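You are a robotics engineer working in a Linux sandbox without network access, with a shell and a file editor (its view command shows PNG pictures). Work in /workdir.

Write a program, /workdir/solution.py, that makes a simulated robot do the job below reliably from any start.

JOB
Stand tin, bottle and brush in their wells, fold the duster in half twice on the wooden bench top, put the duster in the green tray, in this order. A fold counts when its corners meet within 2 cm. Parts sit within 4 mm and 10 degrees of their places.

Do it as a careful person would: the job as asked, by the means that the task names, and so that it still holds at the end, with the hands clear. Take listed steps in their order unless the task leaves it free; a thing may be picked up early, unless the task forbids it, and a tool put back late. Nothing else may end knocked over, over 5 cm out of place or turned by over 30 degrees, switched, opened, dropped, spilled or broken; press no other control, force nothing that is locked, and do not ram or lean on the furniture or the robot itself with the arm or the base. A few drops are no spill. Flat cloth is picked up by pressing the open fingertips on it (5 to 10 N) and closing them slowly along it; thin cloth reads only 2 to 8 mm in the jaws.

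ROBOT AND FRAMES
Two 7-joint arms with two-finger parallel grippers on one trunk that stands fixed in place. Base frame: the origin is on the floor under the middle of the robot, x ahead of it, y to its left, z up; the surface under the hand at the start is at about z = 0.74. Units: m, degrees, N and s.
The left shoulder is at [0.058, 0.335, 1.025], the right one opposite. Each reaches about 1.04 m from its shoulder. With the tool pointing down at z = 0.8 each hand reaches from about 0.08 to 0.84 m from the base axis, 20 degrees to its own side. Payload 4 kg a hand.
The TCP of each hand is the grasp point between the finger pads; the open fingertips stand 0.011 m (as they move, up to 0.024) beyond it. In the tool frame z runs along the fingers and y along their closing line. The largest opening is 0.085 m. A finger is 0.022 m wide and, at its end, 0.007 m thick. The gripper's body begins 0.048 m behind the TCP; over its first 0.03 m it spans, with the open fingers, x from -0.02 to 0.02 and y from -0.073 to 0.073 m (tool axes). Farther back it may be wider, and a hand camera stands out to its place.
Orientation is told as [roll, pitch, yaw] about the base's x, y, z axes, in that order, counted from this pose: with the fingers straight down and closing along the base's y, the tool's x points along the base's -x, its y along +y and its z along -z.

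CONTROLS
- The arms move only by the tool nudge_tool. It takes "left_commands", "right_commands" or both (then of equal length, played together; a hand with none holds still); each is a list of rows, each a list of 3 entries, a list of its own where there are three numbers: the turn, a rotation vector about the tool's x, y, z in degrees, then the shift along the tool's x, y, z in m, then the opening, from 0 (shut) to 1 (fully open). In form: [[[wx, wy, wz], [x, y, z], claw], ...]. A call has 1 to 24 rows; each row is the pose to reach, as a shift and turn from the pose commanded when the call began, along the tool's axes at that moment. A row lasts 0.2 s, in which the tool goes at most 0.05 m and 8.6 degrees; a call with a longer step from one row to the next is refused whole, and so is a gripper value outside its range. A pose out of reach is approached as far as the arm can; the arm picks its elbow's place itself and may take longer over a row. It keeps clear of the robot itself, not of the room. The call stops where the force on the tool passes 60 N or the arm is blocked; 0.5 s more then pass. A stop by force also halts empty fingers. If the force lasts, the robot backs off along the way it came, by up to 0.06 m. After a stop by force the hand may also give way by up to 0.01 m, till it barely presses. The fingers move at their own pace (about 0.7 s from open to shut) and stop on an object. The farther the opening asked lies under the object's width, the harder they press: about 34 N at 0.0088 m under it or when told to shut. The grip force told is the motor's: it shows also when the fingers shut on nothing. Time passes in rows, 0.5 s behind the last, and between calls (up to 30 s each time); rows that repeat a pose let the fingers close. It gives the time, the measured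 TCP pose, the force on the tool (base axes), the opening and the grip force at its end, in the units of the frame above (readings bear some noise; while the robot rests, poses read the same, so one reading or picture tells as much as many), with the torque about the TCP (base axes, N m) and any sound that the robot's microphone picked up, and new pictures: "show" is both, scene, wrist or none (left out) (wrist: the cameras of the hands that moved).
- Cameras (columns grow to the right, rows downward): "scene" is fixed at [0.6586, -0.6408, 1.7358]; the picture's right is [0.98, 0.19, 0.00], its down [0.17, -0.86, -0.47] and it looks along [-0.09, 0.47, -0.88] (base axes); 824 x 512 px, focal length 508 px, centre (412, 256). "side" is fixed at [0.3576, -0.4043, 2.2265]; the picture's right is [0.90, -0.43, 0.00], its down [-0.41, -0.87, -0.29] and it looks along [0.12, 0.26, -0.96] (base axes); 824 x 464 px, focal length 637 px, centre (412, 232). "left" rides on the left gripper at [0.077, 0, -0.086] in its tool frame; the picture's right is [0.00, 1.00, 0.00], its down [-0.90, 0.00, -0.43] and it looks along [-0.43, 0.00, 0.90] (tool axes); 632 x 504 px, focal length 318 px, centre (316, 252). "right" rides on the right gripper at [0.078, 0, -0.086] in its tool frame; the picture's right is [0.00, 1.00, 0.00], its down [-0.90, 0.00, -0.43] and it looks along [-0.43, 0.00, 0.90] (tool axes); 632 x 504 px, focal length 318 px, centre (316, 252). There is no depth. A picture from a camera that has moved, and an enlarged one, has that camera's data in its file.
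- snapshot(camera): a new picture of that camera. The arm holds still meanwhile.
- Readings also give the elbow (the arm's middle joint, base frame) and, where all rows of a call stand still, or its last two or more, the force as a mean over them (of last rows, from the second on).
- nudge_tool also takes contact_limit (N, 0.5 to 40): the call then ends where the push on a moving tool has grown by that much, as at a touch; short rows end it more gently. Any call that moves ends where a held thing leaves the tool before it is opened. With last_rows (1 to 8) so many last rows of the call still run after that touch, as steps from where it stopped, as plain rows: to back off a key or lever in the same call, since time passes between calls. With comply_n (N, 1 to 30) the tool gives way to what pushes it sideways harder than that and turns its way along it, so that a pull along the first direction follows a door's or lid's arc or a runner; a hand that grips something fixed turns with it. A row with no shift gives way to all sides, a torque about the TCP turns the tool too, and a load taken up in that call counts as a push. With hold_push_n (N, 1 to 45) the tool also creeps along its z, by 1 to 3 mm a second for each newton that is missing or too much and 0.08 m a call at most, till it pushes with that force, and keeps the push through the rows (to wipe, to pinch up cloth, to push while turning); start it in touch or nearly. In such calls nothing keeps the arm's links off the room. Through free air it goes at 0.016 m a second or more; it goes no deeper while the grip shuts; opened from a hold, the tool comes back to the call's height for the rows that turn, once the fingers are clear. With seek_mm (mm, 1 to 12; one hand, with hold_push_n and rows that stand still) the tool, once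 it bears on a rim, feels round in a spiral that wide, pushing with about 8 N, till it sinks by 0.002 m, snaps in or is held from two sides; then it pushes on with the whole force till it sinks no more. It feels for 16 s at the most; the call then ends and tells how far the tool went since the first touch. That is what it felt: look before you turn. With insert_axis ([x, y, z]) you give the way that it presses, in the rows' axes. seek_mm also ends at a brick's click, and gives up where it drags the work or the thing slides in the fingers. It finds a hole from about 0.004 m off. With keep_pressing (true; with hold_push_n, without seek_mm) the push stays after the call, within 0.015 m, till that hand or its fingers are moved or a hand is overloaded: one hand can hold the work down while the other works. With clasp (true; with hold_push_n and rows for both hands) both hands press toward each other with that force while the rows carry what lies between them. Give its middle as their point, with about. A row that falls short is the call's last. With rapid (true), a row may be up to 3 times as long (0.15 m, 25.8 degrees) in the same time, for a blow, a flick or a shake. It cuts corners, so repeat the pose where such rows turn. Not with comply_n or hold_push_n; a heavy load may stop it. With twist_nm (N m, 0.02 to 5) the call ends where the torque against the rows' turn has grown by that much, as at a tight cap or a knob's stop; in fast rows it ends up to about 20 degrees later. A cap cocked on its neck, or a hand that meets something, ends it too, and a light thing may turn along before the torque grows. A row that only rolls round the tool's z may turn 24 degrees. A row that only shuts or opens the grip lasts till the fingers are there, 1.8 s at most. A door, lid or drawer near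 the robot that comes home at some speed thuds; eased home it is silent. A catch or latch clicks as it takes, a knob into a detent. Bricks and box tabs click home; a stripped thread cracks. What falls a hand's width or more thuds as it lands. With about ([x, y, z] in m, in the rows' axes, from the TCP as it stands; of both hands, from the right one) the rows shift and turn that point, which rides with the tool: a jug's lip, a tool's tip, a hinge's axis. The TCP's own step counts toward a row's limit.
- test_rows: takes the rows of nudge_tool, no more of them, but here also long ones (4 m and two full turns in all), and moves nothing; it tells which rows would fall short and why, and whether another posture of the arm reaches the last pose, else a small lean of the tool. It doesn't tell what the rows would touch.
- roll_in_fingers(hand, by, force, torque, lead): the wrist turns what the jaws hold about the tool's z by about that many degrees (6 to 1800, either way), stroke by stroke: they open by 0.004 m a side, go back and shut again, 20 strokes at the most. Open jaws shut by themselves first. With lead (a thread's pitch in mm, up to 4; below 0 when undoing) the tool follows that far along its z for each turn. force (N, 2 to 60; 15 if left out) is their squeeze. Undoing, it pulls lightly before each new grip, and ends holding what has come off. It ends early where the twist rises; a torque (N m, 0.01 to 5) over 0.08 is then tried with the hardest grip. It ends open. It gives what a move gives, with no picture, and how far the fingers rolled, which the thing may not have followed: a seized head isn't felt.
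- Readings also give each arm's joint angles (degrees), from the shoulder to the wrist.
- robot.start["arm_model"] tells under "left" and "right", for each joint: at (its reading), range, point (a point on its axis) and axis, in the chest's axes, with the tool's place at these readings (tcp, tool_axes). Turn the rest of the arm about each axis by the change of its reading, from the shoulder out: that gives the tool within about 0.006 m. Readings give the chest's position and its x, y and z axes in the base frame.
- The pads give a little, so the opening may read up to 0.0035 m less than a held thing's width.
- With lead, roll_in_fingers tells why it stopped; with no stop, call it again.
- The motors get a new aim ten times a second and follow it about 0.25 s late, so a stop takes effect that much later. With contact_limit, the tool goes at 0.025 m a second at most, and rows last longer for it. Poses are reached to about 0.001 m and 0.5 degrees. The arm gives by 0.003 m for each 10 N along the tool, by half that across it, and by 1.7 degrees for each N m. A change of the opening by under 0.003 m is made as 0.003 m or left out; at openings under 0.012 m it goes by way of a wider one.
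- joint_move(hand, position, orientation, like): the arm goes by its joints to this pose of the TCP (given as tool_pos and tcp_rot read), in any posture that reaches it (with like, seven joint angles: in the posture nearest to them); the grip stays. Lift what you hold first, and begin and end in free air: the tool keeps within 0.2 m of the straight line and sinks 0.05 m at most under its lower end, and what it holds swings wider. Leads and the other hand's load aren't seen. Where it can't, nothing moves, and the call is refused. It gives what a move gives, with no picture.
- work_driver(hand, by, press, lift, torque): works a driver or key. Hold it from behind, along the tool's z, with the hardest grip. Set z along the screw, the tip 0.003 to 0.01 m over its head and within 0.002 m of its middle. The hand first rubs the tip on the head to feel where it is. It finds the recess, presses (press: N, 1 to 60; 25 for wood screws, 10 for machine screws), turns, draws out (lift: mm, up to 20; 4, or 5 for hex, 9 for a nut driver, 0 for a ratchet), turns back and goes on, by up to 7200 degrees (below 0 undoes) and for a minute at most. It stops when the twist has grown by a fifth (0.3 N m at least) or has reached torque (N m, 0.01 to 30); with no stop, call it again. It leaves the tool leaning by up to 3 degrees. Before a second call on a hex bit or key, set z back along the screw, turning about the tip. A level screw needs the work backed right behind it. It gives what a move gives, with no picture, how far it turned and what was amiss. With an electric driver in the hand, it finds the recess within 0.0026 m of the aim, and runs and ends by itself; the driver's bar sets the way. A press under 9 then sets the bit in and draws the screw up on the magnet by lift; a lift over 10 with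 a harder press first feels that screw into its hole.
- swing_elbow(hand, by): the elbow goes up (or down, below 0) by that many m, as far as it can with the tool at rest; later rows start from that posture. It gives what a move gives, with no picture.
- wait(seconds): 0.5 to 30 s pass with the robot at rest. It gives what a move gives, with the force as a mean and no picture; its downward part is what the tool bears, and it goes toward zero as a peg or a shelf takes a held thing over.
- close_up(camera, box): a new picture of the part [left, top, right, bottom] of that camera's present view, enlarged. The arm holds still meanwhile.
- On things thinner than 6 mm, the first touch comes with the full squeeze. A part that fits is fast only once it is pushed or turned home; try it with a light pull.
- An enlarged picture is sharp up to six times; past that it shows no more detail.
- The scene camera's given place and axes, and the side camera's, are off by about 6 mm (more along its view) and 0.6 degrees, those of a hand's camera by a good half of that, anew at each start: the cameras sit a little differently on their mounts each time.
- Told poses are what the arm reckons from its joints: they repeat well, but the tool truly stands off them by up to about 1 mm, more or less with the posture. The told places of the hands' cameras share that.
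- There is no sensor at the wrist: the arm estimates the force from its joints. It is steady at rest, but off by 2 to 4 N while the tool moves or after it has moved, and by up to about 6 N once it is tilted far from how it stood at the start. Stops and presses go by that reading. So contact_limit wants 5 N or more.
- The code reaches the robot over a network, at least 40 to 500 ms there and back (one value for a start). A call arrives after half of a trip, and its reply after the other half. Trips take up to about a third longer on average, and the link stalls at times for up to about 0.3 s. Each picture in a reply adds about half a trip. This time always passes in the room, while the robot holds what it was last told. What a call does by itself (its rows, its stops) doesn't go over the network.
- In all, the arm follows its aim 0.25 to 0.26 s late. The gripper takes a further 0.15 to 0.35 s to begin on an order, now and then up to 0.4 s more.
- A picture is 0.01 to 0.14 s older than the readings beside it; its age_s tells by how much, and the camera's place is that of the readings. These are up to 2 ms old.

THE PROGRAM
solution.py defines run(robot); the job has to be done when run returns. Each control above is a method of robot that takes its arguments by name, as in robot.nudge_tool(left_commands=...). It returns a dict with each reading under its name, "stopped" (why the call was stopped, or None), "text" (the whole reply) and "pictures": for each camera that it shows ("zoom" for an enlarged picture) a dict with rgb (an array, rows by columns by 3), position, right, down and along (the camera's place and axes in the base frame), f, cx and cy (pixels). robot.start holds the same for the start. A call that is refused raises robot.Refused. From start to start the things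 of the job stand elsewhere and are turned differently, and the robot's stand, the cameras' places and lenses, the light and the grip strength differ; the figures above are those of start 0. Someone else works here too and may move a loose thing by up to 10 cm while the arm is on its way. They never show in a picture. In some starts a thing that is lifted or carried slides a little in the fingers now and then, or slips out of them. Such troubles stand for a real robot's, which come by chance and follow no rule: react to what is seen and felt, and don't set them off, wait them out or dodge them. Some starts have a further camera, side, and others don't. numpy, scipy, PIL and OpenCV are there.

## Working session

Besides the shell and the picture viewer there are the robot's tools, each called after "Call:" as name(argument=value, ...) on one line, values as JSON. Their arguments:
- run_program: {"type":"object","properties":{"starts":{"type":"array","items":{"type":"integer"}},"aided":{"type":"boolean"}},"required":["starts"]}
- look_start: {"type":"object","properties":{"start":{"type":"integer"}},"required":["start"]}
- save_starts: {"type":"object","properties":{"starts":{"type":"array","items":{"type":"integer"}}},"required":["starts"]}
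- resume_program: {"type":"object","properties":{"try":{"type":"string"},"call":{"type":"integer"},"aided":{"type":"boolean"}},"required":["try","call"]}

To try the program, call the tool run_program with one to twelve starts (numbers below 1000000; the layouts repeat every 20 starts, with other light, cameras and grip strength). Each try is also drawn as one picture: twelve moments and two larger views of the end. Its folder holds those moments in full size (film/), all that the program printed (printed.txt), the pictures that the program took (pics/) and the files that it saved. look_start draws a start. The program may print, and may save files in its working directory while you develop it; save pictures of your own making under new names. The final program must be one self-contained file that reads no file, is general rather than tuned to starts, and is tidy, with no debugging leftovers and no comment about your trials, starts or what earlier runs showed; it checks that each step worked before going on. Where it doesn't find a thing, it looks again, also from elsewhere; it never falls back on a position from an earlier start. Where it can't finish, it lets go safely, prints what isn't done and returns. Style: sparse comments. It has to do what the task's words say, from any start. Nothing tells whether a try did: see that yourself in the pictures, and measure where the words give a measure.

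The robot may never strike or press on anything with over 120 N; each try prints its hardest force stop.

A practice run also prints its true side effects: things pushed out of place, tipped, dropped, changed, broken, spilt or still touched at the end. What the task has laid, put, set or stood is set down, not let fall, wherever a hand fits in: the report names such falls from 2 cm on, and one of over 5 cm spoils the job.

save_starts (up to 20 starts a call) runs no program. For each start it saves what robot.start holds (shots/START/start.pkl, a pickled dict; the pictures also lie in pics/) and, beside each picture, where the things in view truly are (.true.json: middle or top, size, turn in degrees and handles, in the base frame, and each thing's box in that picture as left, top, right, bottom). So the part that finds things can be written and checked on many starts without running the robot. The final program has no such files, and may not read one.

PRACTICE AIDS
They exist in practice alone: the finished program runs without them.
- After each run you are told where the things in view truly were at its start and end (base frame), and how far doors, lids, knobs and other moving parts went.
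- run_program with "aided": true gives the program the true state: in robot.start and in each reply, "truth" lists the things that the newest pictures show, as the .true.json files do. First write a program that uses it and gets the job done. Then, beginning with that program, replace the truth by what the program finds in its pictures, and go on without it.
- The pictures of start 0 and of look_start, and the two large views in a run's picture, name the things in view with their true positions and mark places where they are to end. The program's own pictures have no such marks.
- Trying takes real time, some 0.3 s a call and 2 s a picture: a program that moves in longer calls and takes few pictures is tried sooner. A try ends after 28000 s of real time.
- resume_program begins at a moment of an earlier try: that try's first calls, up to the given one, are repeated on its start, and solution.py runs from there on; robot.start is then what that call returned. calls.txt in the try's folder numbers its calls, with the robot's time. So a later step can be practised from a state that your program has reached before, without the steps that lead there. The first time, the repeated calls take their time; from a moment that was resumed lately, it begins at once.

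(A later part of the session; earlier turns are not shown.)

```bash
cd /workdir && cat dev/m.py dev/j.py dev/z.py dev/d.py
```

```text
from contextlib import suppress
from functools import cached_property
from itertools import product

import cv2
import numpy as np
from scipy.ndimage import binary_fill_holes, binary_opening, label
from scipy.optimize import least_squares, minimize
from scipy.spatial.transform import Rotation

X, Y, Z = np.eye(3)
DOWN = np.diag([-1.0, 1.0, -1.0])
HANDS = ('left', 'right')
SIGN = {'left': 1, 'right': -1}
JAWS = 0.085
BENCH = 0.74
SIDE = 0.315
ONE_RIDGE, FOUR_LAYERS = 0.0012, 0.0028
SAFE = 0.89
HOVER = 0.1
ELBOW_UP, ELBOW_OUT = [0, 5, 0, 100, 0, 75, 0], [20, 45, -52, 90, 60, 65, -90]
TOP_SIZE = np.array([0.472, 0.848])


def unit(v):
    v = np.asarray(v, float)
    return v / np.linalg.norm(v)


def heading(degrees):
    return np.array([np.cos(np.radians(degrees)), np.sin(np.radians(degrees)), 0.0])


def bearing(v):
    return float(np.degrees(np.arctan2(v[1], v[0])))


def wrap(degrees, period=360):
    return (degrees + period / 2) % period - period / 2


def at(p, z):
    return np.array([p[0], p[1], z], float)


def spin(rotvec):
    return Rotation.from_rotvec(rotvec, degrees=True).as_matrix()


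def azimuth(hand, p):
    return bearing(np.asarray(p) - [0.06, 0.33 * SIGN[hand], 0])


class Pose:
    """A hand's place, its yaw, the lean of its fingers (degrees, toward a level direction) and its opening."""
    FIELDS = ('p', 'yaw', 'lean', 'gap')

    def __init__(self, p, yaw, lean=(0, 0, 0), gap=JAWS):
        self.p, self.yaw, self.lean, self.gap = np.array(p, float), yaw, np.array(lean, float), gap

    def but(self, **changes):
        return Pose(**{**{k: getattr(self, k) for k in self.FIELDS}, **changes})

    def moved(self, shift):
        return self.but(p=self.p + shift)

    def backed(self, distance):
        return self.moved(-distance * self.axes[:, 2])

    def toward(self, other, t):
        return Pose(*(getattr(self, k) * (1 - t) + getattr(other, k) * t for k in self.FIELDS))

    @cached_property
    def axes(self):
        return spin(np.cross(self.lean, Z)) @ spin(Z * self.yaw) @ DOWN


class Arms:
    def __init__(self, robot):
        self.robot = robot
        self.state = dict(robot.start)
        self.gap = {h: JAWS if self.state[h + '_gripper_force'] < 5 else 0.0 for h in HANDS}

    def call(self, name, **arguments):
        reply = getattr(self.robot, name)(**arguments)
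        self.state.update(reply)
        return reply

    def width(self, hand):
        return self.state[hand + '_width']

    def pose(self, hand):
        p = np.array(self.state[hand + '_tool_pos'])
        axes = Rotation.from_euler('xyz', self.state[hand + '_tcp_rot'], degrees=True).as_matrix() @ DOWN
        level = at(axes[:, 2], 0)
        size = np.linalg.norm(level)
        lean = level / max(size, 1e-9) * np.degrees(np.arctan2(size, -axes[2, 2]))
        yaw = bearing(-(spin(np.cross(lean, Z)).T @ axes)[:, 0])
        rough = azimuth(hand, p) + SIGN[hand] * (180 - self.state[hand + '_joint angles'][6])
        return Pose(p, rough + wrap(yaw - rough), lean, self.gap[hand])

    def is_at(self, hand, pose):
        now = self.pose(hand)
        return np.linalg.norm(now.p - pose.p) < 0.01 and np.linalg.norm(now.axes - pose.axes) < 0.1

    def trace(self, start, poses, step=0.045, turn=8.0):
        rows = []
        for end in poses:
            angle = abs(end.yaw - start.yaw) + np.linalg.norm(end.lean - start.lean)
            count = max(1, int(np.ceil(max(np.linalg.norm(end.p - start.p) / step, angle / turn))))
            rows += [start.toward(end, (i + 1) / count) for i in range(count)]
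            start = end
        return rows

    def commands(self, hand, rows):
        now = self.pose(hand)
        back = now.axes.T
        return [[Rotation.from_matrix(back @ row.axes).as_rotvec(degrees=True).tolist(),
                 (back @ (row.p - now.p)).tolist(), float(np.clip(row.gap / JAWS, 0, 1))] for row in rows]

    def play(self, tracks, **options):
        """Run rows for one hand or both, in as many calls as it takes; gives why they were stopped, if they were."""
        count = max(map(len, tracks.values()))
        tracks = {h: rows + rows[-1:] * (count - len(rows)) for h, rows in tracks.items()}
        for first in range(0, count, 22):
            lead = max(len(self.trace(self.pose(h), [rows[first]], 0.048, 8.3)) for h, rows in tracks.items())
            if lead > 3:
                return 'the arm fell short'
            part = {h: [self.pose(h).toward(rows[first], i / lead) for i in range(1, lead)] + rows[first:first + 22]
                    for h, rows in tracks.items()}
            commands = {h + '_commands': self.commands(h, rows) for h, rows in part.items()}
            self.gap.update({h: rows[-1].gap for h, rows in part.items()})
            stopped = self.call('nudge_tool', **commands, **options)['stopped']
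            if stopped:
                return stopped
        return None

    def move(self, hand, *poses, step=0.045, turn=8.0, **options):
        return self.play({hand: self.trace(self.pose(hand), poses, step, turn)}, **options)

    def move_both(self, *pairs, step=0.045):
        tracks = {h: [] for h in HANDS}
        last = {h: self.pose(h) for h in HANDS}
        for pair in pairs:
            count = max(len(self.trace(last[h], [pair[h]], step)) for h in HANDS)
            for h in HANDS:
                tracks[h] += [last[h].toward(pair[h], (i + 1) / count) for i in range(count)]
            last = pair
        return self.play(tracks)

    def snap(self, camera):
        return self.call('snapshot', camera=camera)['pictures'][camera]


class Trouble(Exception):
    pass


def reach(gap):
    """How far the fingertips stand beyond the TCP at this opening."""
    return np.sqrt(0.0573 ** 2 - (gap / 2 - 0.005) ** 2) - 0.0328


def hand_spheres(pose):
    half, tip = pose.gap / 2, reach(pose.gap)
    side = [[x, half + 0.004, tip - z, 0.005] for x in (-0.007, 0.007) for z in (0.004, 0.016, 0.028)]
    side += [[0, half + 0.014, tip - 0.042, 0.016], [0, 0.044 + half / 4, -0.06, 0.02], [0.085, 0.018, -0.105, 0.028]]
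    body = [[0, 0, -0.074, 0.026], [0.05, 0, -0.14, 0.035], [-0.055, 0, -0.115, 0.026]]
    body += [[0, 0, -z, 0.048] for z in (0.12, 0.17, 0.23, 0.3)]
    spheres = np.r_[side, np.array(side) * [1, -1, 1, 1], body]
    return pose.p + spheres[:, :3] @ pose.axes.T, spheres[:, 3]


def reach_left(hand, pose):
    """How far, about, a pose lies inside what the arm can take."""
    wrist = pose.p - 0.309 * pose.axes[:, 2]
    arm = wrist - [0.058, 0.335 * SIGN[hand], 1.025]
    length, twist = np.linalg.norm(arm), abs(pose.yaw - bearing(arm) - 180 * SIGN[hand])
    return min(length - 0.28, 0.718 - length, np.hypot(*wrist[:2]) - 0.165,
               (pose.lean @ arm / length + 16) * 0.002, (135 - twist) * 0.002)


def within_reach(hand, pose):
    return reach_left(hand, pose) > 0


def easy_yaw(hand, p, yaw, period=360):
    """The turn, equal to yaw but for whole periods, that lies nearest the middle of the wrist's range."""
    middle = azimuth(hand, p) + 180 * SIGN[hand]
    return middle + wrap(yaw - middle, period)


class Workplace(Arms):
    """The arms with their cameras and what these have seen."""

    def __init__(self, robot):
        super().__init__(robot)
        self.items, self.seated, self.tray, self.cloth = job_items(), [], None, None
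        self.mount, self.gains = {}, {}

    def begin(self):
        views = []
        for hand in HANDS:
            picture = self.state['pictures'][hand]
            self.mount[hand] = camera_mount(picture, self.pose(hand), self.width(hand))
            self.gains[hand] = white_balance(View(picture, self.mount[hand]))
            views.append(View(picture, self.mount[hand], self.gains[hand]))
        self.low, self.high = find_bench(views)
        for hand in HANDS:
            if self.state[hand + '_joint angles'][1] < 0:
                self.unwind(hand)
        self.move_both({h: self.lookout(h, self.station(0.24 * SIGN[h])) for h in HANDS})
        views += [self.look(hand) for hand in HANDS]
        self.low, self.high = find_bench(views)
        for view in views:
            self.spot_tray(view)
            self.spot_items(view)
        cloths = [find_cloth(view, self.on_top, BENCH) for view in views]
        self.cloth = max(filter(None, cloths), key=lambda cloth: cloth.size.prod() * cloth.fill, default=None)

    def is_twisted(self, hand):
        joints = self.state[hand + '_joint angles']
        return joints[1] < -12 or joints[5] < 0 and np.linalg.norm(self.pose(hand).lean) < 21

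    def repose(self, hand, pose, posture):
        """Take a free hand to a pose high over the top, with its arm in about this posture."""
        now = self.pose(hand)
        if now.p[2] < 0.98:
            self.move(hand, now.but(p=at(now.p, 1.0)))
        angles = Rotation.from_matrix(pose.axes @ DOWN).as_euler('xyz', degrees=True)
        with suppress(self.robot.Refused):
            self.call('joint_move', hand=hand, position=pose.p.tolist(), orientation=angles.tolist(), like=posture)

    def unwind(self, hand):
        self.repose(hand, Pose([0.36, 0.3 * SIGN[hand], 1.1], 180), ELBOW_UP)

    def station(self, y):
        return np.array([self.high[0] - 0.21, (self.low[1] + self.high[1]) / 2 + y, BENCH])

    def lookout(self, hand, spot, height=0.35):
        return Pose(at(spot - X * 0.055, BENCH + height), 180 * SIGN[hand], X * 10)

    def look(self, hand):
        return View(self.snap(hand), self.mount[hand], self.gains[hand])

    def search(self, near, found):
        """Look from over a spot, then from other places, till found accepts a picture."""
        spots = [] if near is None else [near, near + [-0.06, 0.06, 0], near - [0.03, 0.08, 0]]
        spots += [self.station(y) - X * back for back in (0, 0.12) for y in (0.26, 0, -0.26)]
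        views = (self.overlook(spot, 0.4 if index else 0.35) for index, spot in enumerate(spots))
        return any(view and found(view) for view in views)

    def overlook(self, spot, height):
        spot = at([min(spot[0], self.high[0] - 0.15), spot[1]], BENCH)
        for hand in sorted(HANDS, key=lambda h: np.linalg.norm(self.pose(h).p - spot) + 0.2 * self.is_parked(h)):
            pose = self.lookout(hand, spot, height)
            if within_reach(hand, pose):
                self.go(hand, pose)
                return self.look(hand)
        return None

    def on_top(self, points, margin=0.0):
        return ((points[..., :2] > self.low + margin) & (points[..., :2] < self.high - margin)).all(-1)

    def on_tray(self, points, margin=0.0):
        return (abs(self.tray.local(points)[..., :2]) < Tray.HALF + margin).all(-1)

    def ground(self, p):
        """The height of what a thing would stand on there; None off the wooden top."""
        if self.tray and self.on_tray(p):
            return BENCH + (Tray.DECK if self.tray.local(p)[0] > 0.062 else Tray.FLOOR)
        return BENCH if self.on_top(p, -0.01) else None

    def spot_tray(self, view):
        tray = find_tray(view, [item for item in self.items if item not in self.seated], self.tray)
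        self.tray = tray or self.tray
        for item in self.seated:
            item.foot = self.tray.well(item)
        return tray is not None

    def spot_items(self, view, sought=None):
        """Note where the loose items are; tells whether the sought one is among them."""
        seen = []
        for item in self.items:
            if item not in self.seated:
                score, foot, axis = item.find(view, self.ground, item is sought)
                if score > (0.62 if item is sought else 0.68):
                    item.foot, item.axis = foot, axis
                    seen.append(item)
        return sought in seen

    def clearance(self, centres, radii, skip=None):
        """The least distance of these spheres from the wall, the things on the top and those beside it."""
        beside = np.maximum(centres[:, 1] - self.high[1], self.low[1] - centres[:, 1])
        gaps = [self.high[0] - centres[:, 0]]
        for start, height in ((0.03, 0.03), (0.1, 0.125)):
            gaps.append(np.hypot(np.maximum(start - beside, 0), np.maximum(centres[:, 2] - BENCH - height, 0)))
        gaps += [item.distance(centres) for item in self.items if item is not skip and item.foot is not None]
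        return (np.min(gaps, 0) - radii).min()

    def room(self, hand, poses, skip=None):
        """The hand's least clearance in these poses; below zero also where the arm can't take them."""
        room = 0.006 + 2 * min(reach_left(hand, pose) for pose in poses)
        if room < -0.03:
            return room
        return min(room, self.clearance(*map(np.concatenate, zip(*map(hand_spheres, poses))), skip))

    def parked(self, hand):
        return Pose([0.33, 0.55 * SIGN[hand], 1.0], 200 * SIGN[hand])

    def is_parked(self, hand):
        return np.linalg.norm(self.pose(hand).p - self.parked(hand).p) < 0.05

    def way(self, hand, pose):
        """Rows that take the empty hand to a pose over the things on the top."""
        now = self.pose(hand)
        if np.linalg.norm(now.p - pose.p) < 0.03 and abs(now.yaw - pose.yaw) < 10:
            return self.trace(now, [pose])
        return self.trace(now, [p.but(p=at(p.p, max(p.p[2], SAFE))) for p in (now, pose)] + [pose])

    def go(self, hand, pose, alone=True):
        """Move one empty hand; if alone, the other one gets out of its way."""
        other = HANDS[hand == 'left']
        for again in (False, True):
            if alone and self.is_twisted(other):
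                self.unwind(other)
            if again or self.is_twisted(hand):
                self.unwind(hand)
            tracks = {hand: self.way(hand, pose)}
            if alone and not self.is_parked(other):
                tracks[other] = self.way(other, self.parked(other))
                wait = max(len(tracks[other]) - len(tracks[hand]) + 3, 3)
                tracks[hand] = [self.pose(hand)] * wait + tracks[hand]
            self.play(tracks)
            if self.is_at(hand, pose) and not self.is_twisted(hand):
                break
        return self.is_at(hand, pose)


class Grip:
    """How a hand holds an item. The hand's lean and the item's axis are told for a yaw of zero.

    The fingertips reach by bite beyond the point that lies so far along that axis from the item's foot.
    """

    def __init__(self, hand, item, lean, axis, along, bite):
        self.hand, self.item, self.lean, self.axis, self.along, self.bite = hand, item, lean, axis, along, bite
        self.offset = Z * (reach(2 * item.radius) - bite) - along * axis @ Pose(X, 0, lean).axes

    @classmethod
    def standing(cls, hand, item, tilt):
        sin, cos = np.sin(np.radians(tilt)), np.cos(np.radians(tilt))
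        bite = min(item.height / 6, 0.012)
        return cls(hand, item, -X * tilt, Z, item.tip + 0.011 * sin + bite * cos, bite)

    @classmethod
    def lying(cls, hand, item, lean, axis):
        dip = abs(np.sin(np.radians(lean))) @ [0.011, item.radius + 0.01, 0]
< truncated lines 359-421 >
...alse

    def holds(self, grip):
        return abs(self.width(grip.hand) - 2 * grip.item.radius + 0.0005) < 0.004

    def let_go(self, grip):
        pose = self.pose(grip.hand).but(gap=2 * grip.item.radius + 0.01)
        self.play({grip.hand: [pose.but(gap=pose.gap - 0.006), pose, pose]})
        self.move(grip.hand, pose.backed(0.03), step=0.015)
        self.move(grip.hand, pose.backed(HOVER))

    def carry(self, grip, goal, goal_yaw):
        """Take an item to just over goal, no higher than the things in between require."""
        hand, item, now = grip.hand, grip.item, self.pose(grip.hand)
        foot = now.p + now.axes @ grip.offset
        count = int(max(np.linalg.norm(goal - foot) / 0.03, abs(goal_yaw - now.yaw) / 7)) + 2
        share = np.linspace(0, 1, count)
        base = BENCH + (0 if item.upright else item.radius)

        def route(moved, turned):
            return [(at(foot + (goal - foot) * m, base), now.yaw + (goal_yaw - now.yaw) * t) for m, t in zip(moved, turned)]

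        steps = max((route(share, share), route(np.minimum(share * 1.5, 1), np.maximum(share * 1.5 - 0.5, 0))),
                    key=lambda r: sum(within_reach(hand, grip.pose(p + Z * 0.04, yaw)) for p, yaw in r))

        def clear(index, lift):
            p, yaw = steps[index]
            body = p + Z * lift + spin(Z * yaw) @ grip.axis * np.linspace(item.radius * 0.7, item.height, 4)[:, None]
            spheres = hand_spheres(grip.pose(p + Z * lift, yaw, 0))
            room = min(self.clearance(*spheres, item), self.clearance(body, item.radius, item))
            return room > (0.012 if 1 < index < count - 2 else 0.004)

        needed = [next((lift for lift in (0.04, 0.06, 0.08, 0.1) if clear(i, lift)), 0.12) for i in range(count)]
        poses = [grip.pose(p + Z * max(needed[max(i - 1, 0):i + 2]), yaw) for i, (p, yaw) in enumerate(steps)]
        return not self.move(hand, *poses, grip.pose(at(goal, base + 0.04), goal_yaw), step=0.035) and self.holds(grip)

    def lower(self, grip, goal, yaw):
        """Go down on goal till the item touches; gives how far over goal it then is."""
        self.move(grip.hand, grip.pose(goal + Z * 0.03, yaw), step=0.02)
        self.move(grip.hand, grip.pose(goal - Z * 0.003, yaw), step=0.005, contact_limit=6)
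        return self.pose(grip.hand).p[2] - grip.pose(goal, yaw).p[2]

    def set_down(self, grip, spots):
        """Put the held item on the first of these spots that has room for the hand."""
        for spot in spots:
            merit, yaw = self.best_yaw(grip, spot, 0.005, self.pose(grip.hand).yaw)
            if merit > 0.008:
                if self.carry(grip, spot, yaw):
                    self.lower(grip, spot, yaw)
                return
        raise Trouble(f'there is no place to set the {grip.item.name} down')

    def insert(self, grip):
        hand, item = grip.hand, grip.item
        for _ in range(3):
            well = self.tray.well(item)
            merit, yaw = self.best_yaw(grip, well, 0.005, self.pose(hand).yaw)
            if merit < -0.003 or not self.carry(grip, well, yaw):
                return False
            if not self.spot_tray(self.look(hand)):
                self.move(hand, self.pose(hand).moved(Z * 0.1))
                if not self.spot_tray(self.look(hand)):
                    return False
            elif np.linalg.norm(self.tray.well(item) - well) < 0.008:
                return self.seat(grip, self.tray.well(item), yaw)
        return False

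    def seat(self, grip, well, yaw):
        hand, home = grip.hand, grip.pose(well, yaw)
        if self.lower(grip, well, yaw) > 0.003 and self.holds(grip):
            self.move(hand, home.moved(-Z * 0.003), step=0.004, contact_limit=6)
        if self.pose(hand).p[2] > home.p[2] + 0.011 and self.holds(grip):
            self.play({hand: [self.pose(hand)] * 3}, hold_push_n=9, seek_mm=5, insert_axis=(-Z @ home.axes).tolist())
        return self.pose(hand).p[2] < home.p[2] + 0.013

    def sits(self, item, view):
        well = self.tray.well(item)
        score, foot, _ = item.confirm(view, well, Tray.DECK - Tray.FLOOR)
        return score > 0.55 and np.linalg.norm(foot - well) < 0.004

    def locate(self, item, view):
        """Whether a picture shows the item, be it in its well or elsewhere."""
        if self.spot_tray(view) and self.sits(item, view):
            item.foot, item.axis = self.tray.well(item), Z
            self.seated.append(item)
        return item in self.seated or self.spot_items(view, item)

    def move_standing(self, item):
        """Take a standing item to its well, or into the tray first where no one grip serves both ends."""
        options = []
        for hand, tilt in product(HANDS, (0, 12, 22, 30, 37, 44)):
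            grip = Grip.standing(hand, item, tilt)
            take, yaw = self.best_yaw(grip, item.foot, 0.01)
            cost = 1.5e-4 * tilt + 0.003 * (hand == 'left')
            if take > -0.005:
                put, _ = self.best_yaw(grip, self.tray.well(item), 0.005, yaw)
                options.append((min(take, put) - cost, True, grip, yaw))
                if not self.on_tray(item.foot):
                    put, _ = self.best_yaw(grip, self.tray.middle, 0.005, yaw)
                    options.append((min(take, put) - cost - 0.011, False, grip, yaw))
        if not options:
            raise Trouble(f'no hand gets at the {item.name}')
        _, direct, grip, yaw = max(options, key=lambda option: option[0])
        if not self.take(grip, yaw):
            return
        if not (direct and self.insert(grip)) and self.holds(grip):
            self.set_down(grip, [self.tray.middle] + self.free_spots(item, self.tray.middle))
        self.finish_move(grip)

    def finish_move(self, grip):
        item = grip.item
        self.let_go(grip)
        item.foot = None
        self.locate(item, self.look(grip.hand))

    def lying_grip(self, item, foot, turn, ways):
        """The best of these leans and axes for an item that lies at this bearing: its merit, grip and yaw."""
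        options = []
        for hand, (lean, axis) in product(HANDS, ways):
            grip, yaw = Grip.lying(hand, item, lean, axis), easy_yaw(hand, foot, turn - bearing(axis))
            poses = grip.way_in(foot, yaw, 0.01)
            centres, radii = hand_spheres(poses[0])
            room = min(self.room(hand, poses, item), (self.tray.distance(centres) - radii).min(), 0.012)
            awkward = abs(yaw - easy_yaw(hand, foot, 0, 1))
            options.append((room - 1e-4 * np.linalg.norm(lean) - 1e-5 * awkward, grip, yaw))
        return max(options, key=lambda option: option[0], default=(-np.inf, None, None))

    def stand_up(self, item, grip):
        """Turn an item, gripped from its top end, upright and set it down."""
        hand, high = grip.hand, self.pose(grip.hand).moved(Z * (0.12 if self.on_tray(item.foot, 0.03) else 0.06))
        lean = grip.lean + X * item.tilt * np.sign(grip.axis[0])
        grip, item.axis = Grip(hand, item, lean, Z, grip.along, grip.bite), Z
        spots = [spot for spot in self.free_spots(item, high.p) if not self.on_tray(spot)]
        _, yaw = self.best_yaw(grip, at(high.p, BENCH), 0.005, high.yaw)
        if not self.move(hand, high, grip.pose(high.p, yaw).but(p=high.p + Z * 0.01), step=0.03) and self.holds(grip):
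            self.set_down(grip, spots + self.free_spots(item, high.p))

    def lay_aside(self, item, grip):
        """Move a lying item to where a hand can come from its top end."""
        hand = grip.hand
        for spot, turn in product(self.free_spots(item, item.foot)[:40], (180, 120, -120)):
            turn += azimuth(hand, spot)
            goal = spot + Z * item.radius - heading(turn) * grip.along
            yaw = easy_yaw(hand, goal, turn - bearing(grip.axis))
            if (self.lying_grip(item, goal, turn, from_top(90))[0] > 0.004
                    and self.room(hand, grip.way_in(goal, yaw, 0.01), item) > 0.008):
                if self.carry(grip, goal, yaw):
                    self.lower(grip, goal, yaw)
                return

    def move_lying(self, item):
        for ways, deal, least in ((from_top, self.stand_up, -0.002), (from_above, self.lay_aside, -0.008)):
            merit, grip, yaw = self.lying_grip(item, item.foot, bearing(item.axis), ways(item.tilt))
            if merit > least:
                if self.take(grip, yaw):
                    deal(item, grip)
                    self.finish_move(grip)
                return
        raise Trouble(f'no hand gets at the fallen {item.name}')

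    def stand(self, item):
        near = None
        for _ in range(12):
            if not self.tray and not self.search(self.station(-0.26), self.spot_tray):
                raise Trouble('the tray is nowhere to be seen')
            if item.foot is None and not self.search(near, lambda view: self.locate(item, view)):
                raise Trouble(f'the {item.name} is nowhere to be seen')
            if item in self.seated:
                return
            (self.move_standing if item.upright else self.move_lying)(item)
            near = min((self.pose(hand) for hand in HANDS), key=lambda pose: pose.p[2]).backed(-HOVER).p
        raise Trouble(f'the {item.name} does not stand in its well')


class Job(Folding):
    def __init__(self, robot):
        super().__init__(robot)
        self.left_to_do = [f'stand the {item.name} in its well' for item in self.items]
        self.left_to_do += ['fold the duster twice', 'put the duster in the tray']

    def work(self):
        self.begin()
        for item in self.items:
            self.stand(item)
            self.left_to_do.pop(0)
        self.duster()
        self.left_to_do.clear()

    def put_down(self):
        """Lower whatever the hands still hold till it rests, let go and rise."""
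        holding = [h for h in HANDS if self.state[h + '_gripper_force'] > 5 and self.width(h) > ONE_RIDGE]
        if holding:
            down = {h: self.pose(h).but(p=at(self.pose(h).p, BENCH + 0.03)) for h in holding}
            self.play({h: self.trace(self.pose(h), [down[h]], 0.01) for h in holding}, contact_limit=6)
            self.play({h: [self.pose(h).but(gap=self.width(h) + 0.02)] for h in holding})
        low = [h for h in HANDS if self.pose(h).p[2] < SAFE]
        if low:
            self.play({h: self.trace(self.pose(h), [self.pose(h).backed(0.12)], 0.02) for h in low})


def run(robot):
    job = Job(robot)
    try:
        job.work()
    except (Trouble, robot.Refused) as trouble:
        print(f'Stopped: {trouble}. Not done:', ', '.join(job.left_to_do))
        job.put_down()

import traceback,time,os,re,pickle
_log=open('log.txt','w')
np.set_printoptions(precision=1,suppress=True,linewidth=200)
def print(*a):
    _log.write(' '.join(str(x) for x in a)+'\n'); _log.flush()
NAME={'tin':'polish tin','bottle':'oil bottle','brush':'track brush'}
def startno(): return int(re.search(r'start(\d+)', os.getcwd()).group(1))
def thing(a,name): return next((t for t in a.state.get('truth',[]) if t['name']==name),None)
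def T(a): return f"{a.state['time']:.0f}s"
def after(cls,name,fn):
    old=getattr(cls,name)
    def new(a,*p,**k):
        r=old(a,*p,**k)
        try: fn(a,r,*p)
        except Exception: print('hook',name,traceback.format_exc()[-200:])
        return r
    setattr(cls,name,new)
def note(a,tag,item,hand):
    t=thing(a,NAME[item.name]); p=a.pose(hand); g=thing(a,'green tray')
    s=f"{T(a)} {item.name} {tag} w{a.width(hand)*1000:.1f}"
    if t:
        c=np.array(t['centre']); s+=f" inhand{(c-p.p)@p.axes*1000} tilt{t['tilt']} z{(t['foot_top_z'][0]-BENCH)*1000:.0f}"
        if g: s+=f" well{(c-Tray(*g['centre'][:2],g['yaw']).well(item))[:2]*1000}"
    print(s)
after(Stowing,'take',lambda a,r,g,yaw: print(T(a),g.item.name,'take',r,g.hand,g.lean[:2],round(yaw),'' if g.item.upright else 'LYING'))
after(Stowing,'lower',lambda a,r,g,*p: r>0.003 and note(a,'touch %.0f'%(r*1000),g.item,g.hand))
after(Stowing,'finish_move',lambda a,r,g: note(a,'let go '+('seated' if g.item in a.seated else 'NOT SEATED'),g.item,g.hand))
after(Workplace,'unwind',lambda a,r,h: print(T(a),'unwind',h))
def dus(a,tag=''):
    t=thing(a,'duster') or (tag=='seen' and getattr(a,'ld',None)); s=f"{T(a)} {tag} w{a.width('left')*1000:.1f}/{a.width('right')*1000:.1f}"
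    if tag=='seen': s=f"{T(a)} seen {a.cloth.size*1000} {a.cloth.fill:.2f} yaw{a.cloth.yaw:.0f} folds {a.cloth.folds}"+(f" intray {a.tray.local(a.cloth.centre)[:2]*1000+[40,0]} {abs((a.tray.local(a.cloth.outline)+[.04,0,0])[:,:2]).max()*1000:.0f}" if a.on_tray(a.cloth.centre) else '')
    if t:
        C=np.array(t['own_corners']); D=lambda i,j: round(1000*np.linalg.norm(C[i]-C[j])); V=lambda i,j:'(%d %d %d)'%tuple(np.round((C[i]-C[j])*1000))
        s+=f" top{(t['top_z']-.74)*1000:.0f}"
        if D(0,1)<100: s+=f" MAX {max(D(i,j) for i in range(4) for j in range(4))} 0-3{V(0,3)} 1-2{V(1,2)} 3-2{V(3,2)}"
        elif D(0,3)<100: s+=f" 0-3{V(0,3)} 1-2{V(1,2)} len {D(0,1)} {D(3,2)}"
    print(s)
after(Folding,'survey_cloth',lambda a,r,*p: dus(a,'seen'))
after(Folding,'pinch',lambda a,r,*p: dus(a,'pinch'))
after(Folding,'unpinch',lambda a,r,*p: dus(a,'UNPINCH'))
after(Folding,'come_down',lambda a,r,*p: r or print(T(a),'MOVED'))
J=lambda a:' '.join('%d'%round(v) for v in a.state['right_joint angles'])
after(Folding,'come_over',lambda a,r,sp: sp.splay[1] and print(T(a),'spread',J(a)))
_release=Folding.release
def release(a,hands,span):
    dus(a,'laid (%.0f %.0f %.0f)'%(span.p[0]*1000,span.p[1]*1000,span.turn)+(' J '+J(a) if span.tilt[1]==35 else '')); _release(a,hands,span)
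Folding.release=release
def look(a,hand):
    pic=a.snap(hand); a.ld=thing(a,'duster'); return View(pic,a.mount[hand],a.gains[hand])
Workplace.look=look
def fin(a,r):
    hand=min(HANDS,key=a.is_parked); v=a.look(hand); ok=a.spot_tray(v); out=[]
    for it in a.items:
        w=a.tray.well(it); sc,foot,_=it.confirm(v,w,Tray.DECK-Tray.FLOOR); out.append('%.2f/%.1f'%(sc,1000*np.linalg.norm(foot-w)))
    print(T(a),'final',ok,*out)
after(Folding,'duster',fin)
_play=Arms.play
def play(a,tracks,**o):
    if a.state['time']>480: raise SystemError('too long')
    r=_play(a,tracks,**o)
    for h,rows in tracks.items():
        e=np.linalg.norm(a.pose(h).p-rows[-1].p); ang=np.degrees(Rotation.from_matrix(a.pose(h).axes.T@rows[-1].axes).magnitude())
        txt=' '.join(l for l in a.state['text'].split('\n') if not l.startswith(('left_','right_','time','chest')) and 'allow a turn' not in l)
        if not o and (r or e>0.012 or ang>2.5 or 'out of reach' in txt):
            print('OFF',T(a),h,round(e*1000),round(ang),np.round(rows[-1].p*1000),round(rows[-1].yaw),np.round(rows[-1].lean[:2]),np.round(a.state[h+'_joint angles']).astype(int),str(r)[:60],txt[:130])
    return r
Arms.play=play
_run=run
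def run(robot):
    try: _run(robot); print('end')
    except Exception: print(traceback.format_exc())
```

```bash
cd /workdir && sed -n 200,275p dev/j.py; cat dev/lab.py dev/e18.py dev/e17.py; cat lg.sh mk.sh
```

```text
        sin, cos = np.sin(np.radians(tilt)), np.cos(np.radians(tilt))
        bite = min(item.height / 6, 0.012)
        return cls(hand, item, -X * tilt, Z, item.tip + 0.011 * sin + bite * cos, bite)

    @classmethod
    def lying(cls, hand, item, lean, axis):
        dip = abs(np.sin(np.radians(lean))) @ [0.011, item.radius + 0.01, 0]
        bite = min(item.radius - 0.003 - dip, 0.008) / np.cos(np.radians(np.linalg.norm(lean)))
        return cls(hand, item, lean, axis, max(item.height * 0.44, 0.024), bite)

    def pose(self, foot, yaw, spare=-0.005):
        pose = Pose(foot, yaw, spin(Z * yaw) @ self.lean, 2 * (self.item.radius + spare))
        return pose.moved(-pose.axes @ self.offset)

    def way_in(self, foot, yaw, spare):
        return [self.pose(foot, yaw, spare).backed(back) for back in (0, 0.035, 0.07, HOVER)]


def from_top(tilt):
    """Leans and axes of the grips in which an item that has tipped this far can be stood up."""
    ways = product((-50, -35, -20, 0, 20), (tilt, -tilt))
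    return [(X * lean, spin(Y * tipped) @ Z) for lean, tipped in ways if -62 < lean + tipped < 45]


def from_above(tilt):
    leans = 0 * X, -X * 20, -X * 35, X * 20, Y * 12, -Y * 12, Y * 22, -Y * 22
    return list(product(leans, (spin(Y * tilt) @ Z, spin(-Y * tilt) @ Z)))


class Stowing(Workplace):
    """Standing the tin, the bottle and the brush in their wells."""

    def best_yaw(self, grip, foot, spare, wanted=None):
        yaws = azimuth(grip.hand, foot) + SIGN[grip.hand] * np.arange(50, 311, 10)
        wanted = yaws.mean() if wanted is None else wanted
        return max((min(self.room(grip.hand, grip.way_in(foot, yaw, spare), grip.item), 0.018)
                    - 2e-5 * abs(yaw - wanted), yaw) for yaw in yaws)

    def free_spots(self, item, near):
        """Level places, nearest first, where an item can be set down."""
        grid = np.stack(np.meshgrid(np.arange(0.3, 0.8, 0.04), np.arange(-0.5, 0.5, 0.04), BENCH), -1).reshape(-1, 3)
        spots = [p for p in grid[self.on_top(grid, 0.06) & ~self.on_tray(grid, 0.06)] if not self.cloth
                 or (abs((p - self.cloth.centre) @ self.cloth.axes)[:2] > self.cloth.size / 2 + 0.03).any()]
        spots += [self.tray.point([x, y, Tray.FLOOR]) for x in (-0.08, -0.02) for y in (-0.04, 0.04)]
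        spots = [p for p in spots if self.clearance(p[None] + Z * 0.02, 0.06, item) > 0]
        return sorted(spots, key=lambda p: np.linalg.norm(p - near))

    def take(self, grip, yaw):
        """Come up to an item by stages, checking that it is still where it was seen, and grip it."""
        hand, item = grip.hand, grip.item

        def pose():
            turn = yaw if item.upright else yaw + wrap(bearing(item.axis) - yaw, 180)
            return grip.pose(item.foot, turn, 0.01)

        for move, back in ((self.go, HOVER), (self.move, 0.045)):
            aim, foot, axis = pose().backed(back), item.foot, item.axis
            move(hand, aim)
            if not self.spot_items(self.look(hand), item):
                item.foot = None
            stayed = item.foot is not None and np.linalg.norm(item.foot - foot) < 0.01 and item.axis @ axis > 0.95
            if not (stayed and self.is_at(hand, aim)):
                self.move(hand, self.pose(hand).backed(HOVER - back))
                return False
        self.move(hand, pose().backed(0.03), pose(), step=0.015)
        self.play({hand: [pose().but(gap=2 * item.radius + g / 1000) for g in (12, 6, 1, -4, -10, -10, -10)]})
        if self.holds(grip):
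            return True
        self.let_go(grip)
        return False

    def holds(self, grip):
        return abs(self.width(grip.hand) - 2 * grip.item.radius + 0.0005) < 0.004

    def let_go(self, grip):
        pose = self.pose(grip.hand).but(gap=2 * grip.item.radius + 0.01)

def quick(robot):
    a=Job(robot); b=np.array(thing(a,'wooden bench top')['top'][:2]); a.low,a.high=b-TOP_SIZE/2,b+TOP_SIZE/2
    t=thing(a,'green tray'); a.tray=Tray(*t['centre'][:2],t['yaw'])
    C=np.array(thing(a,'duster')['own_corners']); cloth=Cloth(C,BENCH,True)
    for h in HANDS:
        if a.state[h+'_joint angles'][1]<0: a.unwind(h)
    left,right=np.mean(cloth.side(3),0),np.mean(cloth.side(1),0)
    span=Span((left+right)/2,bearing(left-right),np.linalg.norm(left-right)/2-.02,(-4,-184),gap=.04)
    a.move_both(span.raised(.12)); a.come_over=lambda s:True
    a.fold_once(cloth,True); del a.come_over
    return a
def OC(a): return np.array(thing(a,'duster')['own_corners'])

VAR={'flat':(0,23,.010,22),'tip':(10,20,.012,22)}
def run(robot):
  try:
    a=quick(robot); k=startno()//20+startno()%2
    for i,row in enumerate((8,3,13)):
        name=list(VAR)[(k+i)%2]; sl,sr,inn,push=VAR[name]
        C=OC(a); K=np.array(thing(a,'duster')['corners']); u=unit(at(C[3]-C[2],0))
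        if i==0: print('K',np.round(K[:,:2]*1000).tolist(),np.round(C[:,:2]*1000).tolist())
        base=C[2:].mean(0) if row==8 else C[2]+u*SIDE*3/16 if row==3 else C[3]-u*SIDE*3/16
        acr=np.cross(u,Z); loose=base+acr*.017; spine=base+acr*(SIDE/2-inn)
        span=Span((loose+spine)/2,bearing(acr),np.linalg.norm(spine-loose)/2,(180,-180),(sl,sr),gap=.04).raised(.014)
        if i==0:
            a.move_both({'left':Pose([.62,.25,.9],180),'right':span.raised(.12)['right']},span.raised(.12))
        a.move_both(span.raised(.05),span)
        L=lambda: np.array([np.linalg.norm(OC(a)[0]-OC(a)[1]),np.linalg.norm(OC(a)[3]-OC(a)[2])])*1000
        l0=L(); a.pinch(span,push); p=a.snap('left')
        cv2.imwrite(f'p{i}_{name}.png',p['rgb'][200:400,190:442,::-1])
        print('RES',name,row,'w%.1f/%.1f'%(a.width('left')*1000,a.width('right')*1000),np.round(l0-L()))
        if i<2: a.move_both(span.but(gap=0).raised(.014),span.but(gap=.04).raised(.014),span.raised(.05),step=.02)
  except Exception: print(traceback.format_exc())

END=((0.042,0.01,1),(0.028,0,1),(0,0,1))
TR={'A':(SECOND_FOLD,.02,15),'B':(((.30,.147,1),(.165,.117,1))+END,.02,15),'C':(((.21,.152,1),(.165,.112,1))+END,.02,15),
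    'D':(((.30,.152,1),(.205,.112,1),(.12,.05,1),(.04,.03,1),(.02,0,1),(0,0,1)),.02,15),'E':(SECOND_FOLD,.04,15),'F':(SECOND_FOLD,.02,0)}
def rel(a,span):
    C=np.array(thing(a,'duster')['own_corners'])-at(span.p,BENCH)
    return ' '.join('(%d %d %d)'%tuple(np.round(c@spin(Z*span.turn)*1000)) for c in C)
def lay(a,hands,way):
    if not way[0].splay[1]: return _lay(a,hands,way)
    k=startno()//20; held=way[-1].but(p=[.52 if startno()%20==12 else .50,-.01,BENCH+.011],turn=0)
    order='ABCDEF'; order='A'+order[k%6:]+order[:k%6]+'C'
    for i,v in enumerate(order):
        tr,step,tl=TR[v]; way=held.but(tilt=(tl,35)).drag(tr)
        a.move_both(way[0],step=.025)
        if i==0: a.snap('left'); print('hang',rel(a,way[0]))
        a.move_both(*way[1:],step=step)
        C=np.array(thing(a,'duster')['own_corners']); V=lambda i,j:'(%d %d)'%tuple(np.round((C[i]-C[j])[:2]*1000))
        print('LAY',v,max(round(1000*np.linalg.norm(p-q)) for p in C for q in C),V(3,2),'w%.1f/%.1f'%(a.width('left')*1000,a.width('right')*1000))
        if np.linalg.norm(C[3]-C[2])>.015 and not getattr(a,'shot',0): a.snap('left'); a.shot=1
        a.move_both(way[-1].moved(Y*.09).raised(.1),way[-1].moved(Y*.13).raised(.175),step=.03)
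    raise Trouble('lab over')
_lay=Folding.lay; Folding.lay=lay
Folding.packet_way=lambda a,s:[s]
_pinch=Folding.pinch
def pinch(a,span,push):
    _pinch(a,span,push)
    if push>10: a.snap('left')
Folding.pinch=pinch
def run(robot):
  try:
    a=Job(robot); a.begin(); a.duster()
  except Trouble as t: print(t)
  except Exception: print(traceback.format_exc())
#!/bin/bash
# logs of the newest run
cd /workdir; date; n=$(ls runs | tail -1 | cut -d_ -f1)
for d in $(ls -d runs/${n}_start* | sort -t t -k3 -n); do echo == $d; grep -v -e '^  ' -e '^$' -e Traceback "${@}" $d/log.txt | cut -c1-420; done
#!/bin/bash
cd /workdir; cat "$@" > solution.py; python3 -m py_compile solution.py
```

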